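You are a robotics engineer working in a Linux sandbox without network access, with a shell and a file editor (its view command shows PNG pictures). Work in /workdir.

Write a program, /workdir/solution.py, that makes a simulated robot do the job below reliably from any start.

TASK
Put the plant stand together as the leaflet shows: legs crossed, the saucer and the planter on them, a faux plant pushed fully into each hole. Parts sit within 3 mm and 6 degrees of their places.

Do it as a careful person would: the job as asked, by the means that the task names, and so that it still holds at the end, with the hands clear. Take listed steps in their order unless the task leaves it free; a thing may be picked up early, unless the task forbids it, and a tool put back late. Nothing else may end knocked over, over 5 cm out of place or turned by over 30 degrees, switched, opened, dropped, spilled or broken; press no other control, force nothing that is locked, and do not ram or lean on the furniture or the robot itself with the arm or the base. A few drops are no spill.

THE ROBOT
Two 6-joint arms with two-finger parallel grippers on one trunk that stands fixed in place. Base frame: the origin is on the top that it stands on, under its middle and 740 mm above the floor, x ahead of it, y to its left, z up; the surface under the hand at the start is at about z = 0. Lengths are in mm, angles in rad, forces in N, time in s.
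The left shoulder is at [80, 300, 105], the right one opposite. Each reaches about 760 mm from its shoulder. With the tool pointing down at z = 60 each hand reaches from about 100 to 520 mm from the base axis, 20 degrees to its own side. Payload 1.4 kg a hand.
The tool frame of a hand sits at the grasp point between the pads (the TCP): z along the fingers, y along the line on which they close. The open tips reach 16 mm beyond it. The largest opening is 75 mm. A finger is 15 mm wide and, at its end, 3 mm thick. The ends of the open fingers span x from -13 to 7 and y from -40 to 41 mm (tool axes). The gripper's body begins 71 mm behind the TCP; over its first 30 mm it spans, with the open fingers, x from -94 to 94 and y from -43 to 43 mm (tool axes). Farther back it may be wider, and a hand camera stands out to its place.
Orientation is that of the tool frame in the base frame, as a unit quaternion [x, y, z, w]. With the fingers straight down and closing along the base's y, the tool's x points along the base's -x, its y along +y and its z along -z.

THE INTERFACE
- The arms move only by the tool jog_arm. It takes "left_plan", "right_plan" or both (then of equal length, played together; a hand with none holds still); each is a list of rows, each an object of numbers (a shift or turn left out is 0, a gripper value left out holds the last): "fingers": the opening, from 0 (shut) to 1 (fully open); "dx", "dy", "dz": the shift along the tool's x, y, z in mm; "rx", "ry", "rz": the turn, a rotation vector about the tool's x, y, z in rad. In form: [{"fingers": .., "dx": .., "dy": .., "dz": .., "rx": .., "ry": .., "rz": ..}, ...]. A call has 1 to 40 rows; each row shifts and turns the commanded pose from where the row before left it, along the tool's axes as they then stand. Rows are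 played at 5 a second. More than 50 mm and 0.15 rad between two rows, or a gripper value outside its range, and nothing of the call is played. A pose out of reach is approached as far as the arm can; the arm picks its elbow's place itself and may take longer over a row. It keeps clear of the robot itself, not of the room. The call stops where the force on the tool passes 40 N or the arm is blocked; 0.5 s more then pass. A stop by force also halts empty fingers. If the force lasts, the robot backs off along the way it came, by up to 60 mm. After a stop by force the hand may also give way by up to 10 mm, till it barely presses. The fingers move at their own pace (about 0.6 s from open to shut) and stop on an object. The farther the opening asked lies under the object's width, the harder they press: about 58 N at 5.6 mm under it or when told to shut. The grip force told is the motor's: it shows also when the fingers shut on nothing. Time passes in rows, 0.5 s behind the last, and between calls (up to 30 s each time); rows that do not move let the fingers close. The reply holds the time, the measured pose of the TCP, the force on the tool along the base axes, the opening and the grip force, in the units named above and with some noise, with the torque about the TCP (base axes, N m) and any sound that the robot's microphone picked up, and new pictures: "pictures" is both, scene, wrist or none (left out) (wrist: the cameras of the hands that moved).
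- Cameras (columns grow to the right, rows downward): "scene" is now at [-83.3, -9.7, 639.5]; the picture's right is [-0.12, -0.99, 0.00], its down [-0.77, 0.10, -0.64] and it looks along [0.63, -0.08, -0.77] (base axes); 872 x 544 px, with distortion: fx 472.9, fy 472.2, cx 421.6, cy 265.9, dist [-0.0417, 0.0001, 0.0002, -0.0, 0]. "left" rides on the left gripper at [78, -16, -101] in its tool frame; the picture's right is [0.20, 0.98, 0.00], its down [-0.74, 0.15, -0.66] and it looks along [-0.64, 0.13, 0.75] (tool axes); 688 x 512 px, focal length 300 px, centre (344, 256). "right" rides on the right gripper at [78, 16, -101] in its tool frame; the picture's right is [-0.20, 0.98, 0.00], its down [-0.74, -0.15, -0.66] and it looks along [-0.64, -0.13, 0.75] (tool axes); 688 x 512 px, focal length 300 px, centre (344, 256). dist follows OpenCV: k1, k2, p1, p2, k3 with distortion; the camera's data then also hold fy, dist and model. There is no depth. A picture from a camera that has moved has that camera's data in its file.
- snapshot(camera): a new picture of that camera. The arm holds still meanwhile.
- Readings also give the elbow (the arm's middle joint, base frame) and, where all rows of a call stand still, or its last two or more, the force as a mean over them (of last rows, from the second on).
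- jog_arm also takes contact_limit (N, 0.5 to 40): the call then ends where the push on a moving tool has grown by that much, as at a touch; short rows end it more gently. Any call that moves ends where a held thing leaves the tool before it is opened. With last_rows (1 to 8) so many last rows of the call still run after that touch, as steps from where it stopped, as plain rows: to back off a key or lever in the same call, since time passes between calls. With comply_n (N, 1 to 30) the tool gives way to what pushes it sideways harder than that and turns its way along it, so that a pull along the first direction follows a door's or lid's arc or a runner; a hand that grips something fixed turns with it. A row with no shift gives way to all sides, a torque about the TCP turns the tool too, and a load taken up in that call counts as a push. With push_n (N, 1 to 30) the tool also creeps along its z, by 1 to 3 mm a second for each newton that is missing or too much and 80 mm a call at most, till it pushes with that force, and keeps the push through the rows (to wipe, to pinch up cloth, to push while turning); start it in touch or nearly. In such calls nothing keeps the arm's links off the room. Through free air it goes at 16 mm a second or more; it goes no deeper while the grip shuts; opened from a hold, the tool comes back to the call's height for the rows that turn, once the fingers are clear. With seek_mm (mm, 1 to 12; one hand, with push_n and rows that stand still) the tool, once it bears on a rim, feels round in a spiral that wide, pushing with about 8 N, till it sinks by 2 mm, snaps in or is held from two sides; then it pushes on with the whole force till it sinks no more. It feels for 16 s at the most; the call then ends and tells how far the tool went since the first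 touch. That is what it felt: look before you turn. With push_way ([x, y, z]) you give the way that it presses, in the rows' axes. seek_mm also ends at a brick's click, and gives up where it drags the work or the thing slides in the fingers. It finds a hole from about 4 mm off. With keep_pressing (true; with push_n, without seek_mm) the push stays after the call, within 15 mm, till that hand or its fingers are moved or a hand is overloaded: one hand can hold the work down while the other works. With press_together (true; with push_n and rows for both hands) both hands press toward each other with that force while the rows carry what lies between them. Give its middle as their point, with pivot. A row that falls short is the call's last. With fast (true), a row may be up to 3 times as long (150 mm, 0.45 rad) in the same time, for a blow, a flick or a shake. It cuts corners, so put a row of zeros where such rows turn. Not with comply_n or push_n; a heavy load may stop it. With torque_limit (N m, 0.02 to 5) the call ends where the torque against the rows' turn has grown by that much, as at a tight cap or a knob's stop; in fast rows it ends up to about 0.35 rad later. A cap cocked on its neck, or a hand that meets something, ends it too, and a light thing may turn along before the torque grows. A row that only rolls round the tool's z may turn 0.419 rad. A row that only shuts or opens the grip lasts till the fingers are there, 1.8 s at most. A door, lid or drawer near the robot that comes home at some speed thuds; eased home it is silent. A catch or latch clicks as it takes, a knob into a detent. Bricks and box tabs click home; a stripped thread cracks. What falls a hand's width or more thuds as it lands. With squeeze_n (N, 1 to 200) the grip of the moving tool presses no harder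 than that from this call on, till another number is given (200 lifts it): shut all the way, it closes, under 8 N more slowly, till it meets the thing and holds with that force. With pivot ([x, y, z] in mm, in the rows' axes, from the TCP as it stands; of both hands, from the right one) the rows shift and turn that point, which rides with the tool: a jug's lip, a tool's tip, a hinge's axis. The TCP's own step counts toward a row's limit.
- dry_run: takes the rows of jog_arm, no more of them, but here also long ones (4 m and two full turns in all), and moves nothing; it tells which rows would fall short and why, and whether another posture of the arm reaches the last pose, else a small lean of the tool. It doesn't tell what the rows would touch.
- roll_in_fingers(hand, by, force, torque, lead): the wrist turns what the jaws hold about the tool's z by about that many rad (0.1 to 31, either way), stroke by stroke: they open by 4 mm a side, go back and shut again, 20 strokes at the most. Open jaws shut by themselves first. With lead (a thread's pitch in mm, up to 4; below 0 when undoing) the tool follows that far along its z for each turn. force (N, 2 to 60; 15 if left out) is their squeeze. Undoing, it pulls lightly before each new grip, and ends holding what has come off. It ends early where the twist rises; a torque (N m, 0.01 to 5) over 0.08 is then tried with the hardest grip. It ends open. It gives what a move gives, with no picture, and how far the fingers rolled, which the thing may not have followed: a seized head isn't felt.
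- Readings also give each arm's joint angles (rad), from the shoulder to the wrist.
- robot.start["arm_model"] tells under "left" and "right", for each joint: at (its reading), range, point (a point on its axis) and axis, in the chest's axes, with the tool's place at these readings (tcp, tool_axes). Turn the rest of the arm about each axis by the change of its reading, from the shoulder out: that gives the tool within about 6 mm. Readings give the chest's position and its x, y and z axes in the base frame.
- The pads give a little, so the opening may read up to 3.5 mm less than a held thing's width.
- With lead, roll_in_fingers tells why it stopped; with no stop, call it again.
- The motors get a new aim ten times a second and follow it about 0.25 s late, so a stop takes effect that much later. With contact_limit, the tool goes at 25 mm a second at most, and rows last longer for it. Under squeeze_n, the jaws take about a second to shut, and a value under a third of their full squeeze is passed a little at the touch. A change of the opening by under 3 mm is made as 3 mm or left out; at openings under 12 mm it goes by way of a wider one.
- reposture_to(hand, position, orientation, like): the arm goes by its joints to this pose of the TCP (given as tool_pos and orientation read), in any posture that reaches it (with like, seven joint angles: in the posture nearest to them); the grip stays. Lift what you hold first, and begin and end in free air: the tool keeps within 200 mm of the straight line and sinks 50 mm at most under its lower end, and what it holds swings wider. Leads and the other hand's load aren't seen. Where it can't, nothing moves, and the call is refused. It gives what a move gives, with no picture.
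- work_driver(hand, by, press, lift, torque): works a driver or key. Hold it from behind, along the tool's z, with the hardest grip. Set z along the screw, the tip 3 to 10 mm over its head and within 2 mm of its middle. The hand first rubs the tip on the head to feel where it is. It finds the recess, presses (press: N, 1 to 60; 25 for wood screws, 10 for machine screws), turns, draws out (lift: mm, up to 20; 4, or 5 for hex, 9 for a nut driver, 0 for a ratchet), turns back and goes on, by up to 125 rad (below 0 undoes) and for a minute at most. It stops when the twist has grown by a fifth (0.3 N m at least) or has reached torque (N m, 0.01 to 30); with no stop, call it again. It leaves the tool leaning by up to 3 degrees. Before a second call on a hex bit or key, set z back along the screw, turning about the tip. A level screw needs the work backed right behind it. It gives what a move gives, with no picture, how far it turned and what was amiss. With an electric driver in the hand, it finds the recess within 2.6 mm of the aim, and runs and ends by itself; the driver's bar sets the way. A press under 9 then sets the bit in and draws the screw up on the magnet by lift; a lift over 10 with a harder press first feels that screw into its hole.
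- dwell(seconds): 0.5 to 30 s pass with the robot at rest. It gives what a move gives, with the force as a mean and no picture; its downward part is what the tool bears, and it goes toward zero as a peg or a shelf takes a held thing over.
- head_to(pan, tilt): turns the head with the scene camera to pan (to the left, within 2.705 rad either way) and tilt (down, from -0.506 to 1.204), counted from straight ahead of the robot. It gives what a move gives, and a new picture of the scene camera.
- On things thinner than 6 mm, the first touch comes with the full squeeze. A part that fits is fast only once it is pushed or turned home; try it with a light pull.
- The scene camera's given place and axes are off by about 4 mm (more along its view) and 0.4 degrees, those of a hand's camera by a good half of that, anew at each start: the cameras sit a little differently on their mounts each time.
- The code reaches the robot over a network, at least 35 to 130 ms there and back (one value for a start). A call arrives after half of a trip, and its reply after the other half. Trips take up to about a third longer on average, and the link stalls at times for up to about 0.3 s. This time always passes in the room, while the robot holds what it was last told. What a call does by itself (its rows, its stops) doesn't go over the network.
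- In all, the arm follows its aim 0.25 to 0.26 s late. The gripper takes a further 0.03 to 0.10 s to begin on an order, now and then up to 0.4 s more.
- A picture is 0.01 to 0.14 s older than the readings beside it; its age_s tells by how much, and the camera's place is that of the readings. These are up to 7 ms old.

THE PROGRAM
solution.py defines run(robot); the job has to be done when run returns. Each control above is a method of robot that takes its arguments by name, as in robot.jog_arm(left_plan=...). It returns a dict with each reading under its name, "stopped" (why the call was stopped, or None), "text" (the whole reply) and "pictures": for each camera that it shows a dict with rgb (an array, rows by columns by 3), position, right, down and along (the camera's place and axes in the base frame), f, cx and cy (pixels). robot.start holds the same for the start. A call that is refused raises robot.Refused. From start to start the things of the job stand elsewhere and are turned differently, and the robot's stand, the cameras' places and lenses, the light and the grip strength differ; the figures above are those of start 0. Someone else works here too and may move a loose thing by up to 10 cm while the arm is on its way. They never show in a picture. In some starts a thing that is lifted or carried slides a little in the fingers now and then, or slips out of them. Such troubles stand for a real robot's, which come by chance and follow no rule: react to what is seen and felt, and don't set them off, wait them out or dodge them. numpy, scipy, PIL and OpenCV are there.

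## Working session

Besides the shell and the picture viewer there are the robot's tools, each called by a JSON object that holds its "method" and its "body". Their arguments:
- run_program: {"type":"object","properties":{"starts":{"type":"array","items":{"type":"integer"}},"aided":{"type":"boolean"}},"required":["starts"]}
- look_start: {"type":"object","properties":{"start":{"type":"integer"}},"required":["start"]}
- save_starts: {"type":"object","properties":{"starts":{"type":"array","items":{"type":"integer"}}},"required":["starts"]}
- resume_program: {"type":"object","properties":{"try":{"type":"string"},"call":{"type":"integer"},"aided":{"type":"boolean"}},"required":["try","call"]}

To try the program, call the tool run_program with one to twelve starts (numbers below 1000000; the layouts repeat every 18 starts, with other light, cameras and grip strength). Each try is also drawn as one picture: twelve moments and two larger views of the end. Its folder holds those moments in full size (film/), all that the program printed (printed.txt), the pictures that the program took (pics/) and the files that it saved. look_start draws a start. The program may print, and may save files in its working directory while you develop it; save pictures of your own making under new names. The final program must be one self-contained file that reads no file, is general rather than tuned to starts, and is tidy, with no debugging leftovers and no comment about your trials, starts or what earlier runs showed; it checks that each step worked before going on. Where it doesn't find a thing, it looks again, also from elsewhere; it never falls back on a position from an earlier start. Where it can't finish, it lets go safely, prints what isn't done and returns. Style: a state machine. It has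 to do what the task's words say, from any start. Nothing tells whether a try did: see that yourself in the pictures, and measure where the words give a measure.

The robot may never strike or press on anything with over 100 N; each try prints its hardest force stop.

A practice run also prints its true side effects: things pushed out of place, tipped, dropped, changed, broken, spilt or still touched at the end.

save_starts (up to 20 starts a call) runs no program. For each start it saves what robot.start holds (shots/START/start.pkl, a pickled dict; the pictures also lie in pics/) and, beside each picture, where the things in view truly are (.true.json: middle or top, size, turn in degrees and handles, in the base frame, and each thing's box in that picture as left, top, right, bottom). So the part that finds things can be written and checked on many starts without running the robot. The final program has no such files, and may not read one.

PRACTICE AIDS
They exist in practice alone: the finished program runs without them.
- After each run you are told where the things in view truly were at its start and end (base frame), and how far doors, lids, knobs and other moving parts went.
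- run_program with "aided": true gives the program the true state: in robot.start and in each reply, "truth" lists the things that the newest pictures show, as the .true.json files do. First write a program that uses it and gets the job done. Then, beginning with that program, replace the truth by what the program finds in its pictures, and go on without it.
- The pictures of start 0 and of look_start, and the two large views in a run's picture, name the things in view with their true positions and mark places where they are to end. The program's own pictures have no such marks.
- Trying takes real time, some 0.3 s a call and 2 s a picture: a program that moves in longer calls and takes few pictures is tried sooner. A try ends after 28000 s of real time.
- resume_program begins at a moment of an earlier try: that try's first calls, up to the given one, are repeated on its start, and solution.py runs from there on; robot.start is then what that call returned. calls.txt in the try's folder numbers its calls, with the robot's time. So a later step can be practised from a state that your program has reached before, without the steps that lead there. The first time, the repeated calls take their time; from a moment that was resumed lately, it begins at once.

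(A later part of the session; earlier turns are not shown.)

View /workdir/pics/all0.png

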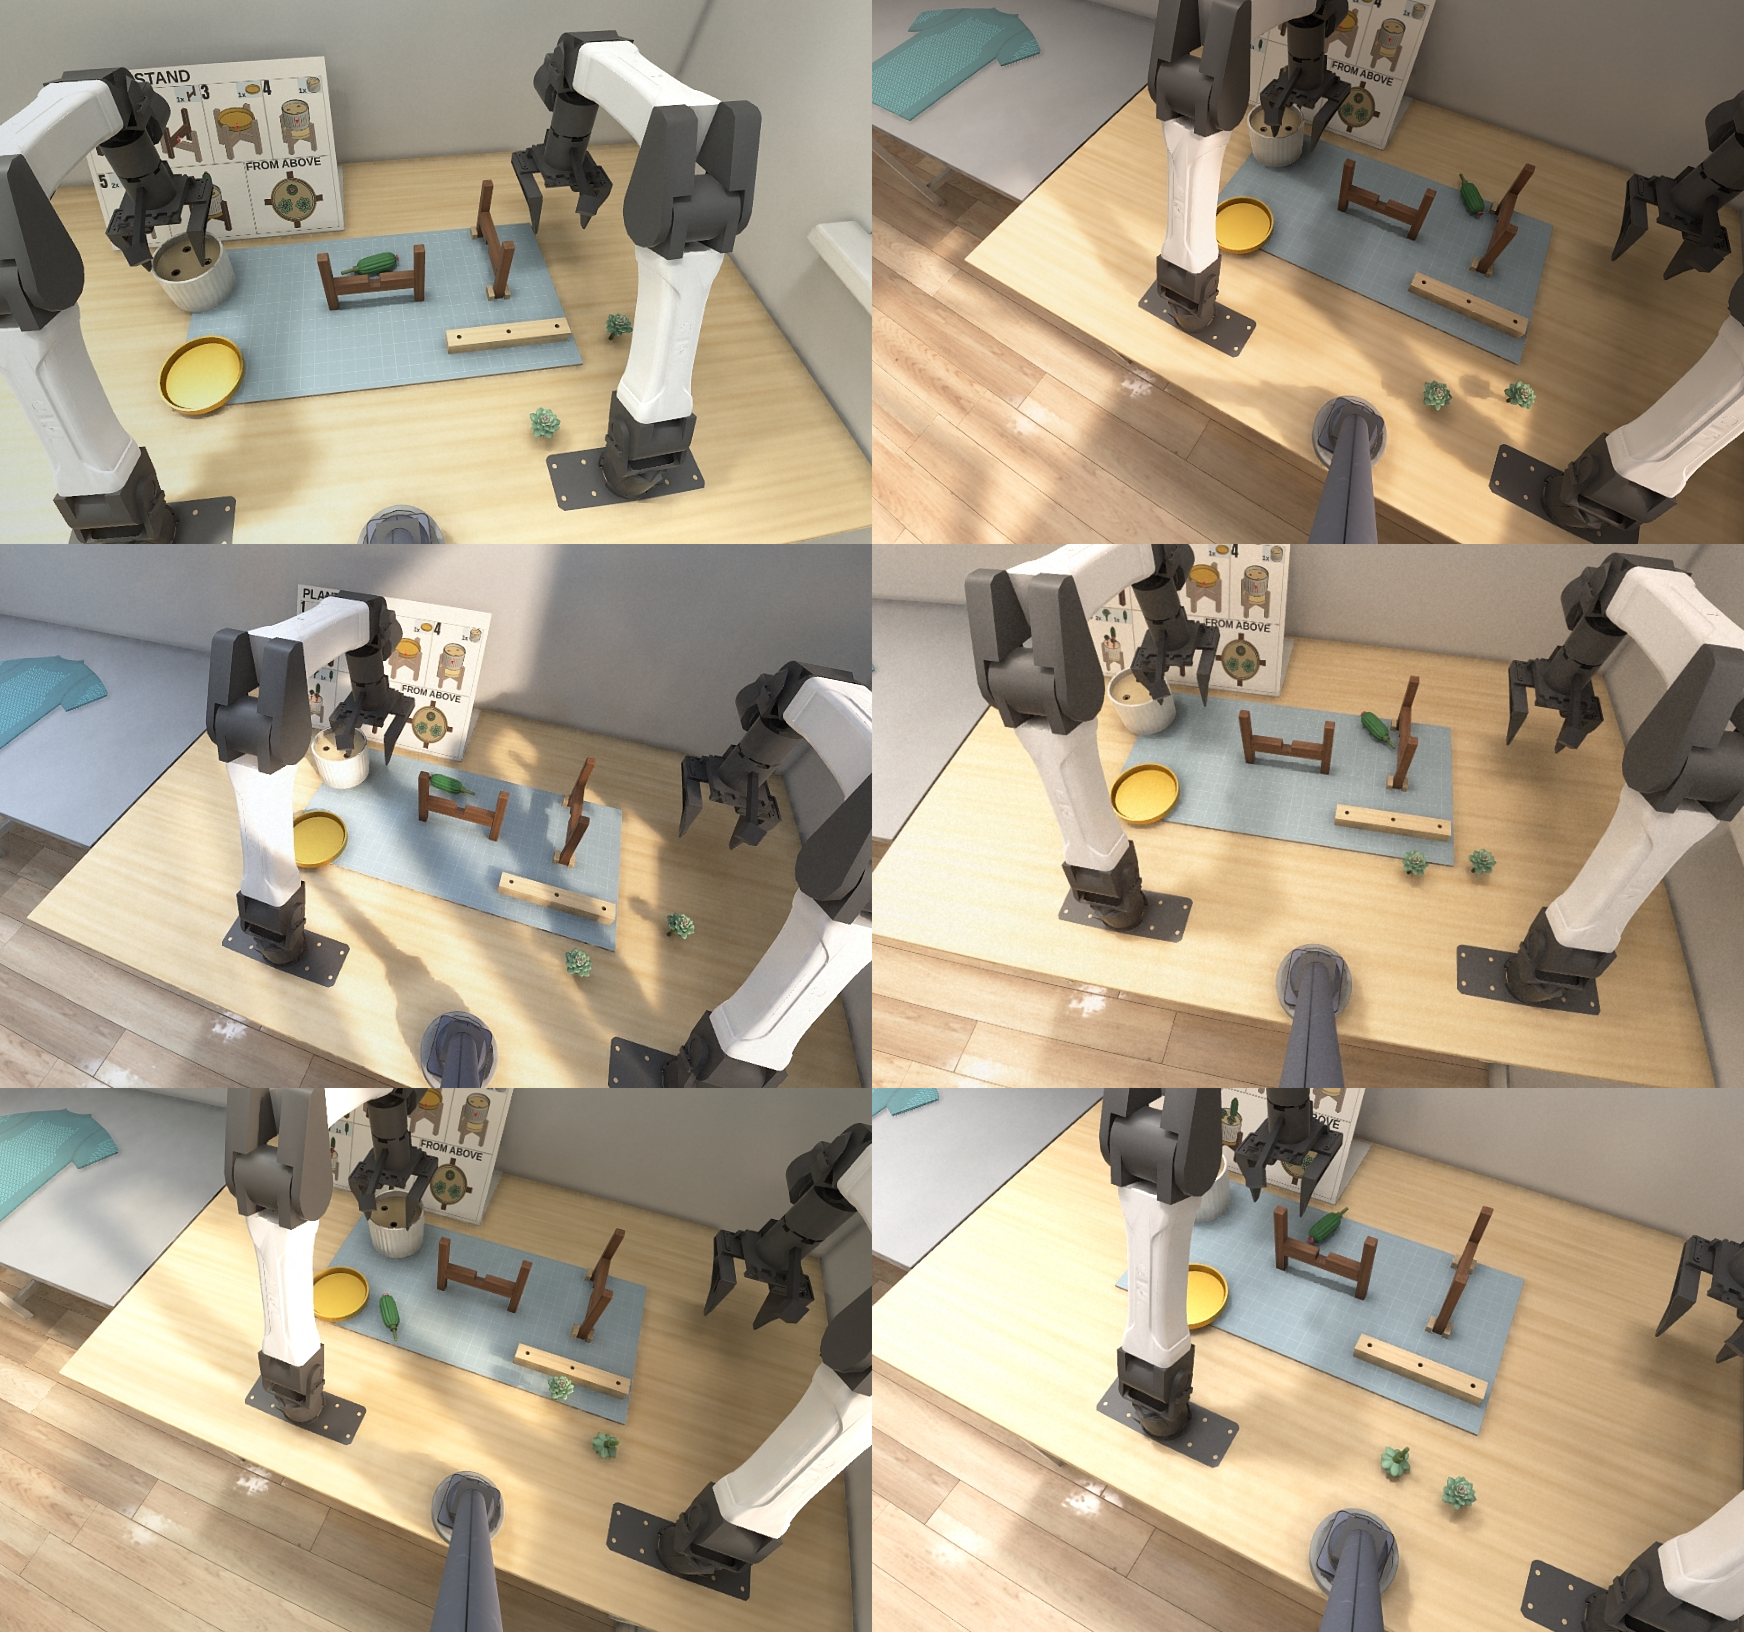

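View /workdir/pics/all1.png

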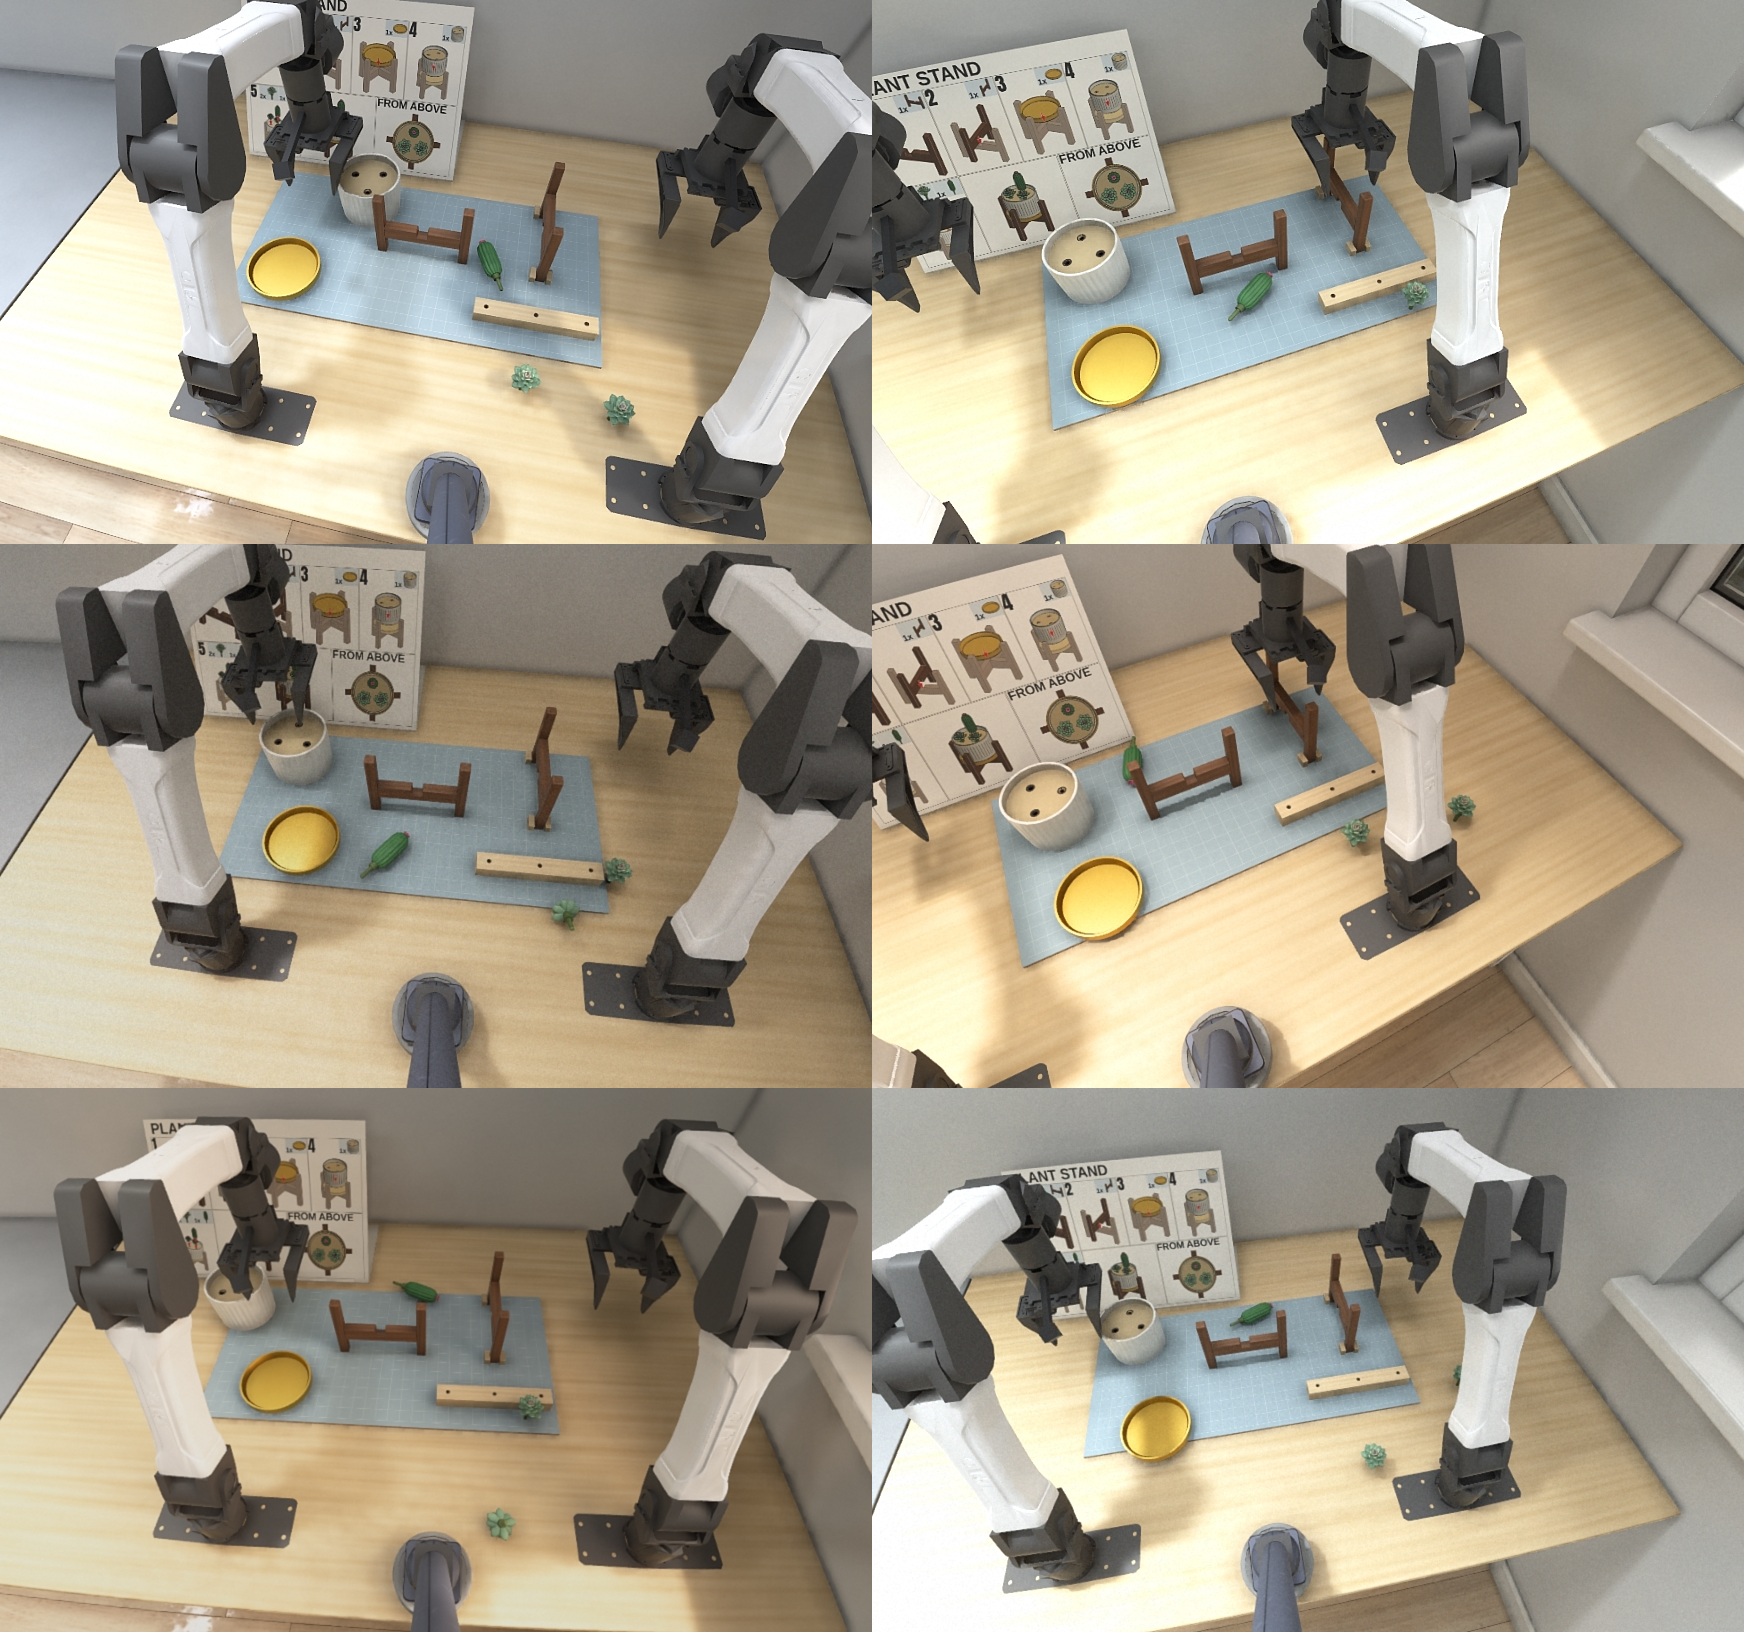

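View /workdir/pics/all2.png

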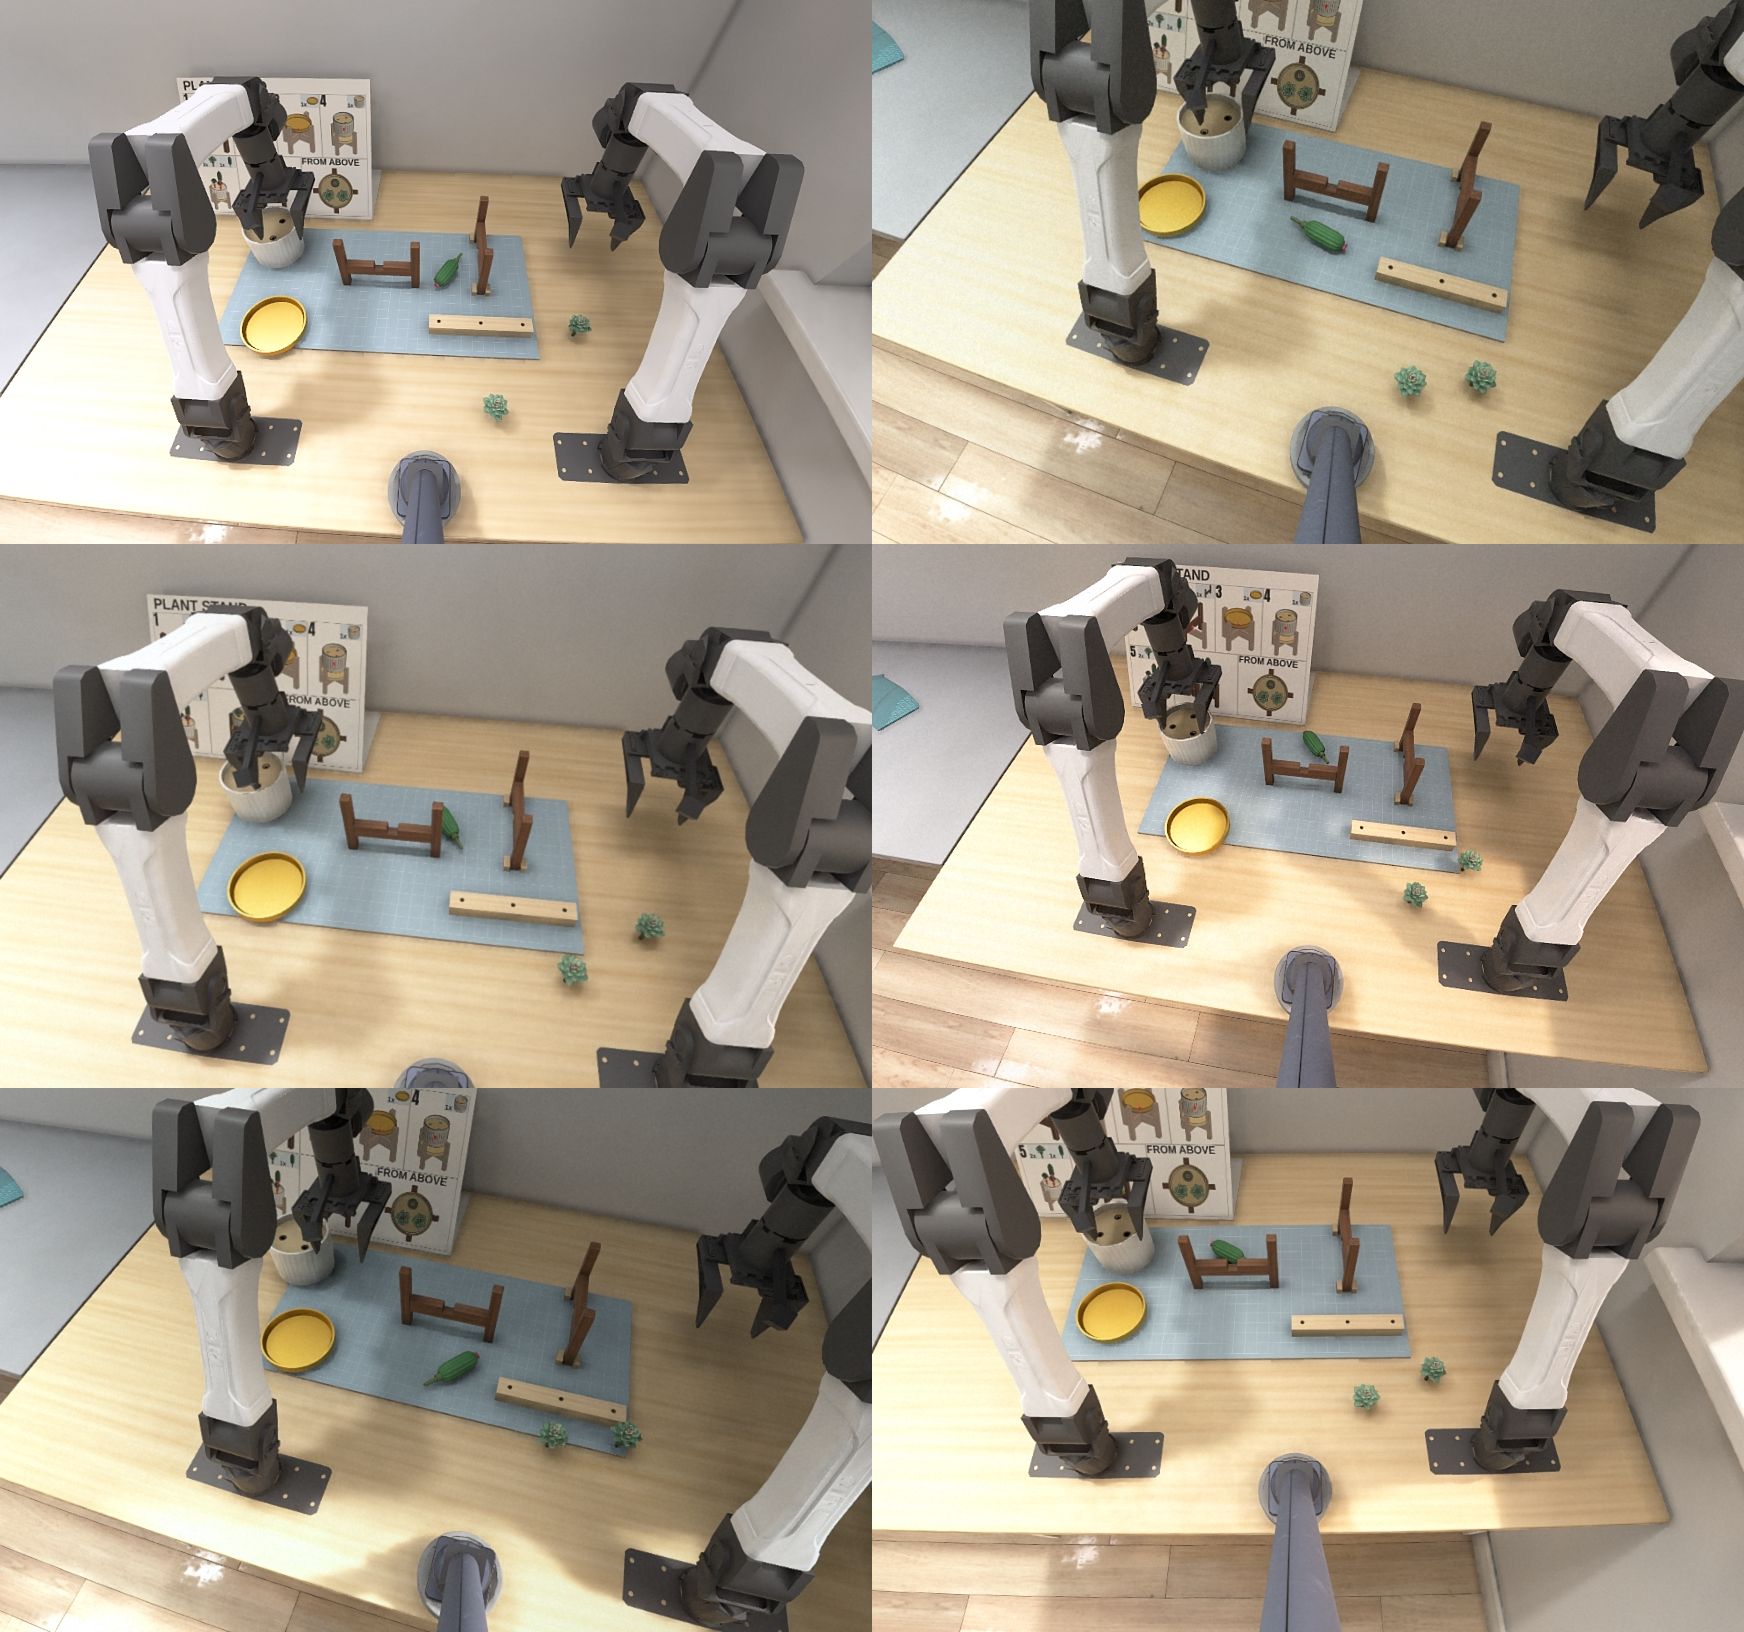

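```bash
mkdir -p /workdir/dev; cd /workdir; cat > solution.py <<'EOF'
import numpy as np, pickle, os, sys
from scipy.spatial.transform import Rotation as Rot

def pose(r,h):
    return np.array(r[h+'_tool_pos'],float), Rot.from_quat(r[h+'_orientation']).as_matrix()
def rows_to(p,R,p1,R1,step=30,ang=0.12):
    rv=Rot.from_matrix(R.T@R1).as_rotvec()
    n=int(max(1,np.ceil(np.linalg.norm(p1-p)/step),np.ceil(np.linalg.norm(rv)/ang)))
    rows=[]
    Rc=R.copy()
    for i in range(n):
        d=Rc.T@(p1-p)/n
        rows.append(dict(dx=d[0],dy=d[1],dz=d[2],rx=rv[0]/n,ry=rv[1]/n,rz=rv[2]/n))
        Rc=Rc@Rot.from_rotvec(rv/n).as_matrix()
    return rows
DOWN=np.diag([-1.,1,-1])
def Rz(a): return Rot.from_rotvec([0,0,a]).as_matrix()
def Ry(a): return Rot.from_rotvec([0,a,0]).as_matrix()
def run(robot):
    print(os.getcwd(), os.listdir('.'), [a for a in dir(robot) if not a.startswith('_')])
    r=robot.start
    print(r.get('truth'))
    cmd={h:pose(r,h) for h in ('left','right')}
    def go(h,p,R,pics='none',**k):
        nonlocal r
        p=np.array(p,float)
        rows=rows_to(*cmd[h],p,R)
        r=robot.jog_arm(**{h+'_plan':rows},pictures=pics,**k)
        cmd[h]=(p,R)
        pp,RR=pose(r,h)
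        print(h,'cmd',p,'got',pp,np.degrees(Rot.from_matrix(RR@R.T).as_rotvec()).round(1),r['stopped'],r[h+'_contact_force'],r[h+'_joint angles'],r['clock'])
    go('left',[400,292,250],DOWN)
    print(r['text'])
    go('right',[400,-292,250],DOWN)
    go('left',[420,262,200],Ry(-0.5)@DOWN,'both')
    print(r['text'])
    go('left',[470,262,130],Ry(-0.5)@DOWN,'wrist')
    go('left',[420,262,200],Ry(-0.5)@DOWN)
    go('left',[300,262,250],DOWN)
    go('left',[200,480,250],DOWN)
    go('right',[200,-480,250],DOWN,'both')
    r=robot.head_to(pan=0.35,tilt=0.6)
    print(r['text'])
    for k in range(3):
        r=robot.jog_arm(left_plan=[{}]);print(pose(r,'left')[0],r['left_contact_force'])
    for k in range(6):
        r=robot.jog_arm(left_plan=[{'dx':1}]);print(pose(r,'left')[0],r['left_contact_force'])
    for k in range(6):
        r=robot.jog_arm(left_plan=[{'dz':1}]);print(pose(r,'left')[0],r['left_contact_force'])
    print(robot.dry_run(left_plan=[{'dx':-900}]))
    print(r.keys())
EOF
```

```text
(no output)
```

{"method": "run_program", "body": {"starts": [0], "aided": true}}

```text
start 0: the program ran to its end; ended at 26 s after 25 calls; force stops 0; side effects: none; picture: runs/003_start0/film.png
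truly, at the start (base frame, mm): crossing leg frame middle [428.0, -197.0, 69.0], turned 0.0 degrees; gilt saucer middle [266.0, 264.0, 14.0], turned 158.0 degrees; white planter middle [435.0, 290.0, 47.0], turned 170.0 degrees; faux cactus middle [436.0, 11.0, 21.0], turned 13.0 degrees; faux succulent middle [256.0, -356.0, 29.0], turned 55.0 degrees; faux succulent middle [124.0, -200.0, 29.0], turned 85.0 degrees; plant stand leaflet middle [638.0, 262.0, 133.0], turned -90.0 degrees; notched leg frame middle [368.0, 3.0, 69.0], turned -90.0 degrees; planter project board middle [368.0, 3.0, 15.0], turned -90.0 degrees
truly, at the end (base frame, mm): crossing leg frame middle [428.0, -197.0, 69.0], turned 0.0 degrees; gilt saucer middle [266.0, 264.0, 14.0], turned 158.0 degrees; white planter middle [453.0, 330.0, 45.0], turned 148.0 degrees; faux cactus middle [429.0, 9.0, 21.0], turned 13.0 degrees; faux succulent middle [256.0, -356.0, 29.0], turned 55.0 degrees
18, -0.007]
right_contact_force: [4.8, -3.9, 4.0]
right_wrist_torque: [0.09, 0.14, -0.08]
right_width: 75.2
right_finger_force: 0.0
right_joint angles: [-0.778, -0.031, 0.0, 1.77, 1.436, 1.555, -0.771]
right_elbow: [68.0, -308.0, 368.9]
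chest position: [0.0, 0.1, 105.0]
chest axes: [[1.0, 0.0, 0.0], [0.0, 1.0, 0.0], [0.0, 0.0, 1.0]]
head pan, tilt: [0.349, 0.6]
[196.6 477.6 147.6] [-1.8, -4.6, -2.0]
[196.6 477.7 147.7] [-2.5, -3.2, -3.2]
[196.6 477.7 147.7] [-2.2, -4.1, -3.0]
[196.4 477.8 147.8] [-2.7, -5.6, -3.7]
[196.  478.7 147.9] [-3.2, -4.2, -4.0]
[195.7 479.  147.9] [-1.4, -2.8, -2.4]
[194.1 480.1 148.1] [-1.8, -4.0, -3.7]
[193.6 480.5 148.2] [-0.7, -2.5, -3.7]
[193.1 480.8 148.3] [0.0, -2.2, -2.2]
[193.2 480.9 148.2] [-0.5, -2.3, -1.4]
[193.3 481.  148.2] [0.1, -1.6, -0.9]
[193.3 481.5 148.1] [0.6, 0.1, 1.4]
[193.3 481.5 148.1] [1.2, -0.8, 1.1]
[193.3 481.6 148. ] [0.7, 0.0, 1.9]
[193.3 481.6 147.9] [1.4, 1.5, 2.6]
{'stopped': None, 'text': 'left hand would fall short: row 1 (row 1: joint 4 at its end (1 is at the shoulder); short by 720.0 mm and 0.0 rad; no clear posture reaches the last pose from here)', 'left hand would fall short': 'row 1 (row 1: joint 4 at its end (1 is at the shoulder); short by 720.0 mm and 0.0 rad; no clear posture reaches the last pose from here)', 'truth': [{'name': 'crossing leg frame', 'centre': [428.0, -197.0, 69.0], 'size': [155.0, 16.0, 125.0], 'yaw': 0.0, 'tilt': 0, 'foot_top_z': [6.0, 131.0]}, {'name': 'gilt saucer', 'centre': [266.0, 264.0, 14.0], 'size': [120.0, 120.0, 16.0], 'yaw': 158.0, 'tilt': 0, 'foot_top_z': [6.0, 22.0]}, {'name': 'white planter', 'centre': [453.0, 330.0, 45.0], 'size': [110.0, 110.0, 82.0], 'yaw': 148.0, 'tilt': 5, 'foot_top_z': [-2.0, 92.0]}, {'name': 'faux cactus', 'centre': [429.0, 9.0, 21.0], 'size': [29.0, 29.0, 98.0], 'yaw': 13.0, 'tilt': 90, 'foot_top_z': [1.0, 40.0]}, {'name': 'faux succulent', 'centre': [256.0, -356.0, 29.0], 'size': [43.0, 43.0, 57.0], 'yaw': 55.0, 'tilt': 0, 'foot_top_z': [0.0, 57.0]}], 'pictures': {}}
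dict_keys(['stopped', 'text', 'clock', 'left_tool_pos', 'left_orientation', 'left_contact_force', 'left_wrist_torque', 'left_width', 'left_finger_force', 'left_joint angles', 'left_elbow', 'right_tool_pos', 'right_orientation', 'right_contact_force', 'right_wrist_torque', 'right_width', 'right_finger_force', 'right_joint angles', 'right_elbow', "left joints allow a turn about the tool's z of", 'chest position', 'chest axes', 'head pan, tilt', 'truth', 'pictures'])
```

```bash
cd /workdir/runs/003_start0; ls . pics film; cut -c1-300 printed.txt | head -80; cat calls.txt | cut -c1-200
```

```text
.:
calls.txt
film
film.png
pics
printed.txt
solution.py

film:
00_0s.png
01_4s.png
02_4s.png
03_10s.png
04_13s.png
05_13s.png
06_14s.png
07_14s.png
08_20s.png
09_25s.png
10_25s.png
11_26s.png

pics:
000_left.json
000_left.png
000_right.json
000_right.png
000_scene.json
000_scene.png
003_left.json
003_left.png
003_scene.json
003_scene.png
004_left.json
004_left.png
009_right.json
009_right.png
009_scene.json
009_scene.png
010_scene.json
010_scene.png
/workdir/runs/003_start0 ['.link', 'solution.py', 'printed.txt', 'pics'] ['Refused', 'start']
[{'name': 'crossing leg frame', 'centre': [428.0, -197.0, 69.0], 'size': [155.0, 16.0, 125.0], 'yaw': 0.0, 'tilt': 0, 'foot_top_z': [6.0, 131.0]}, {'name': 'gilt saucer', 'centre': [266.0, 264.0, 14.0], 'size': [120.0, 120.0, 16.0], 'yaw': 158.0, 'tilt': 0, 'foot_top_z': [6.0, 22.0]}, {'name': 'whit
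left cmd [400. 292. 250.] got [401.8 291.9 153.4] [-1.1 -1.7  0.5] None [-7.5, 0.5, -4.7] [0.01, 0.436, 0.0, 1.173, 1.501, 1.552, 0.019] 1.0
clock: 1.0
left_tool_pos: [401.8, 291.9, 153.4]
left_orientation: [-0.004, 1.0, -0.01, 0.015]
left_contact_force: [-7.5, 0.5, -4.7]
left_wrist_torque: [-0.02, -0.16, 0.01]
left_width: 75.2
left_finger_force: 0.1
left_joint angles: [0.01, 0.436, 0.0, 1.173, 1.501, 1.552, 0.019]
left_elbow: [191.0, 298.1, 344.0]
left hand out of reach, approached as far as the arm can: row 2 (row 2: joint 4 at its end (1 is at the shoulder); short by 17.0 mm and 0.0 rad)
right_tool_pos: [400.6, -291.5, 125.3]
right_orientation: [0.002, 1.0, 0.01, 0.003]
right_contact_force: [1.0, -0.3, -0.1]
right_wrist_torque: [-0.01, 0.01, -0.01]
right_width: 75.2
right_finger_force: 0.0
right_joint angles: [0.012, 0.436, 0.0, 1.288, 1.408, 1.55, 0.017]
right_elbow: [192.2, -297.9, 343.8]
left joints allow a turn about the tool's z of: [2.094, -2.094]
chest position: [0.0, 0.1, 105.0]
chest axes: [[1.0, 0.0, 0.0], [0.0, 1.0, 0.0], [0.0, 0.0, 1.0]]
head pan, tilt: [-0.126, 0.881]
right cmd [ 400. -292.  250.] got [ 402.4 -290.7  153.5] [ 1.3 -1.9 -0.1] None [-6.0, -0.3, -3.6] [0.016, 0.436, 0.0, 1.171, 1.501, 1.552, 0.017] 2.0
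left cmd [420. 262. 200.] got [409.4 263.4  96.3] [-1.   4.1 -0.6] None [7.9, 0.5, 2.1] [0.103, 0.082, 0.0, 1.869, 0.763, 1.592, 0.091] 3.6
clock: 3.6
left_tool_pos: [409.4, 263.4, 96.3]
left_orientation: [0.003, 0.977, -0.01, 0.213]
left_contact_force: [7.9, 0.5, 2.1]
left_wrist_torque: [-0.04, 0.16, -0.12]
left_width: 75.2
left_finger_force: 0.2
left_joint angles: [0.103, 0.082, 0.0, 1.869, 0.763, 1.592, 0.091]
left_elbow: [101.1, 295.9, 368.1]
right_tool_pos: [401.2, -290.8, 153.9]
right_orientation: [0.001, 1.0, 0.011, 0.014]
right_contact_force: [-5.9, 0.3, -4.7]
right_wrist_torque: [0.05, -0.14, 0.0]
right_width: 75.2
right_finger_force: 0.0
right_joint angles: [0.016, 0.436, 0.0, 1.171, 1.506, 1.552, 0.017]
right_elbow: [192.0, -298.2, 344.0]
left joints allow a turn about the tool's z of: [2.269, -1.92]
chest position: [0.0, 0.1, 105.0]
chest axes: [[1.0, 0.0, 0.0], [0.0, 1.0, 0.0], [0.0, 0.0, 1.0]]
head pan, tilt: [-0.126, 0.881]
left cmd [470. 262. 130.] got [464.4 282.1  79.1] [ 4.6 -3.   2.8] None [-13.1, 0.7, 18.1] [0.094, 0.201, 0.0, 1.84, 0.56, 1.716, 0.084] 4.9
left cmd [420. 262. 200.] got [432.3 268.7 104.3] [ 0.4 -2.3  0.6] None [5.1, 0.4, 0.7] [0.101, 0.07, 0.0, 1.881, 0.653, 1.634, 0.093] 6.1
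left cmd [300. 262. 250.] got [306.1 267.4 142.5] [ 0.3 -0.8 -0.2] None [-1.5, 1.6, -4.7] [0.117, 0.065, 0.0, 1.688, 1.377, 1.578, 0.113] 7.7
left cmd [200. 480. 250.] got [196.4 476.7 147.7] [ 0.5 -0.2  2.5] None [-2.8, -3.4, -3.8] [-0.777, -0.075, 0.0, 1.808, 1.4, 1.574, -0.735] 9.9
right cmd [ 200. -480.  250.] got [ 199.6 -476.2  148. ] [ 2.1  0.9 -1.8] None [5.9, -3.6, 3.3] [-0.778, -0.03, 0.0, 1.768, 1.438, 1.555, -0.747] 12.5
clock: 14.0
left_tool_pos: [196.6, 477.6, 147.6]
left_orientation: [-0.011, 1.0, 0.004, 0.003]
left_contact_force: [-2.6, -3.3, -1.9]
left_wrist_torque: [0.14, -0.04, 0.1]
left_width: 75.2
left_finger_force: 0.0
left_joint angles: [-0.778, -0.075, 0.0, 1.806, 1.4, 1.573, -0.759]
left_elbow: [60.0, 300.0, 367.9]
right_tool_pos: [199.4, -477.0, 147.7]
right_orientation: [0.004, 1.0, 0.018, -0.007]
right_contact_force: [4.8, -3.9, 4.0]
right_wrist_torque: [0.09, 0.14, -0.08]
right_width: 75.2
right_finger_force: 0.0
right_joint angles: [-0.778, -0.031, 0.0, 1.77, 1.436, 1.555, -0.771]
right_elbow: [68.0, -308.0, 368.9]
chest position: [0.0, 0.1, 105.0]
chest axes: [[1.0, 0.0, 0.0], [0.0, 1.0, 0.0], [0.0, 0.0, 1.0]]
head pan, tilt: [0.349, 0.6]
[196.6 477.6 147.6] [-1.8, -4.6, -2.0]
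[196.6 477.7 147.7] [-2.5, -3.2, -3.2]
[196.6 477.7 147.7] [-2.2, -4.1, -3.0]
[196.4 477.8 147.8] [-2.7, -5.6, -3.7]
[196.  478.7 147.9] [-3.2, -4.2, -4.0]
[195.7 479.  147.9] [-1.4, -2.8, -2.4]
[194.1 480.1 148.1] [-1.8, -4.0, -3.7]
1 1.0 s jog_arm
2 2.0 s jog_arm
3 3.6 s jog_arm
4 4.9 s jog_arm
5 6.1 s jog_arm
6 7.7 s jog_arm
7 9.9 s jog_arm
8 12.5 s jog_arm
9 14.0 s head_to
10 14.8 s jog_arm
11 15.6 s jog_arm
12 16.4 s jog_arm
13 17.2 s jog_arm
14 18.0 s jog_arm
15 18.8 s jog_arm
16 19.6 s jog_arm
17 20.4 s jog_arm
18 21.4 s jog_arm
19 22.2 s jog_arm
20 23.1 s jog_arm
21 23.9 s jog_arm
22 24.7 s jog_arm
23 25.5 s jog_arm
24 26.4 s jog_arm
25 26.5 s dry_run
```

View /workdir/runs/003_start0/film.png

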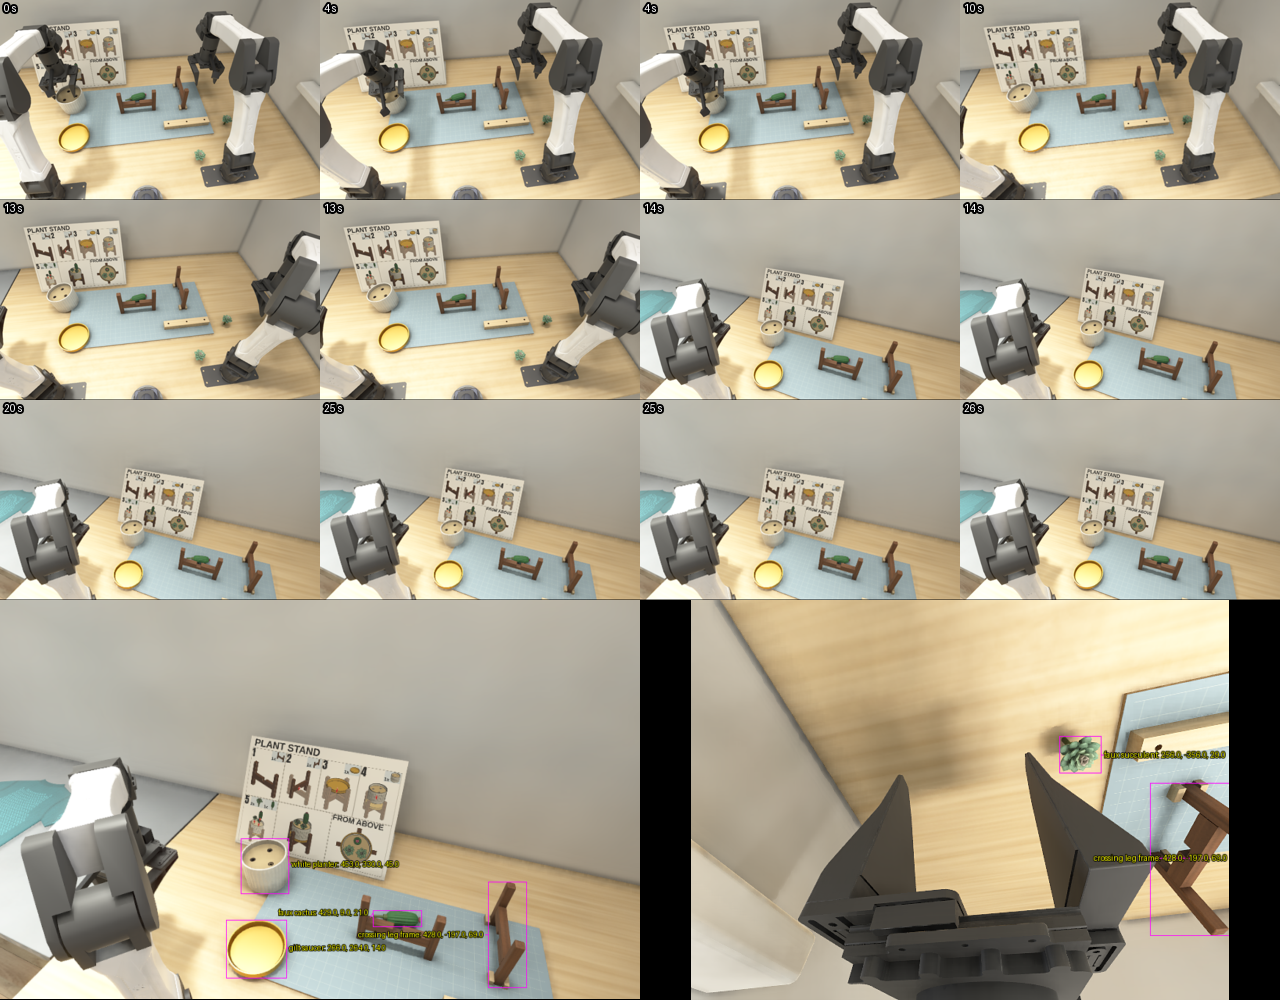

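```bash
cd /workdir; python3 -c "
from PIL import Image
a=Image.open('runs/003_start0/pics/009_scene.png').crop((40,40,360,260)).resize((1280,880),Image.LANCZOS); a.save('pics/a.png')
"
```

```text
(no output)
```

View /workdir/pics/a.png

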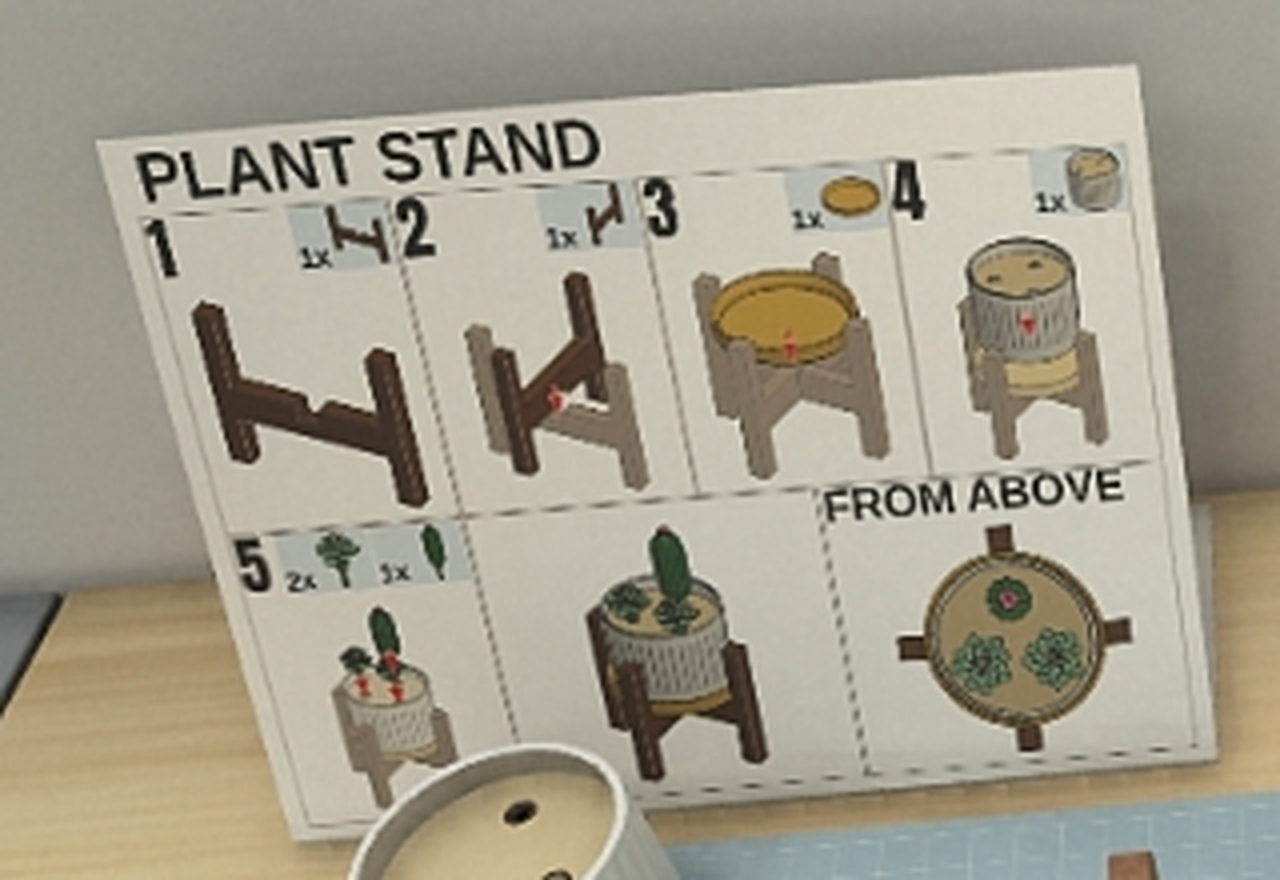

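View /workdir/runs/003_start0/pics/004_left.png

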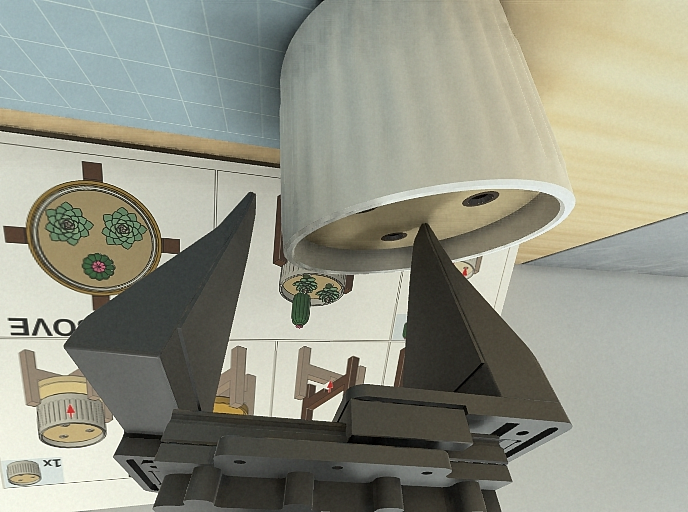

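{"method": "save_starts", "body": {"starts": [18,19,22,23,26,28,36,40]}}

```text
shots/18: start.pkl, pics/000_scene.true.json, pics/000_right.true.json, pics/000_left.true.json
shots/19: start.pkl, pics/000_scene.true.json, pics/000_right.true.json, pics/000_left.true.json
shots/22: start.pkl, pics/000_scene.true.json, pics/000_right.true.json, pics/000_left.true.json
shots/23: start.pkl, pics/000_scene.true.json, pics/000_right.true.json, pics/000_left.true.json
shots/26: start.pkl, pics/000_scene.true.json, pics/000_right.true.json, pics/000_left.true.json
shots/28: start.pkl, pics/000_scene.true.json, pics/000_right.true.json, pics/000_left.true.json
shots/36: start.pkl, pics/000_scene.true.json, pics/000_right.true.json, pics/000_left.true.json
shots/40: start.pkl, pics/000_scene.true.json, pics/000_right.true.json, pics/000_left.true.json
```

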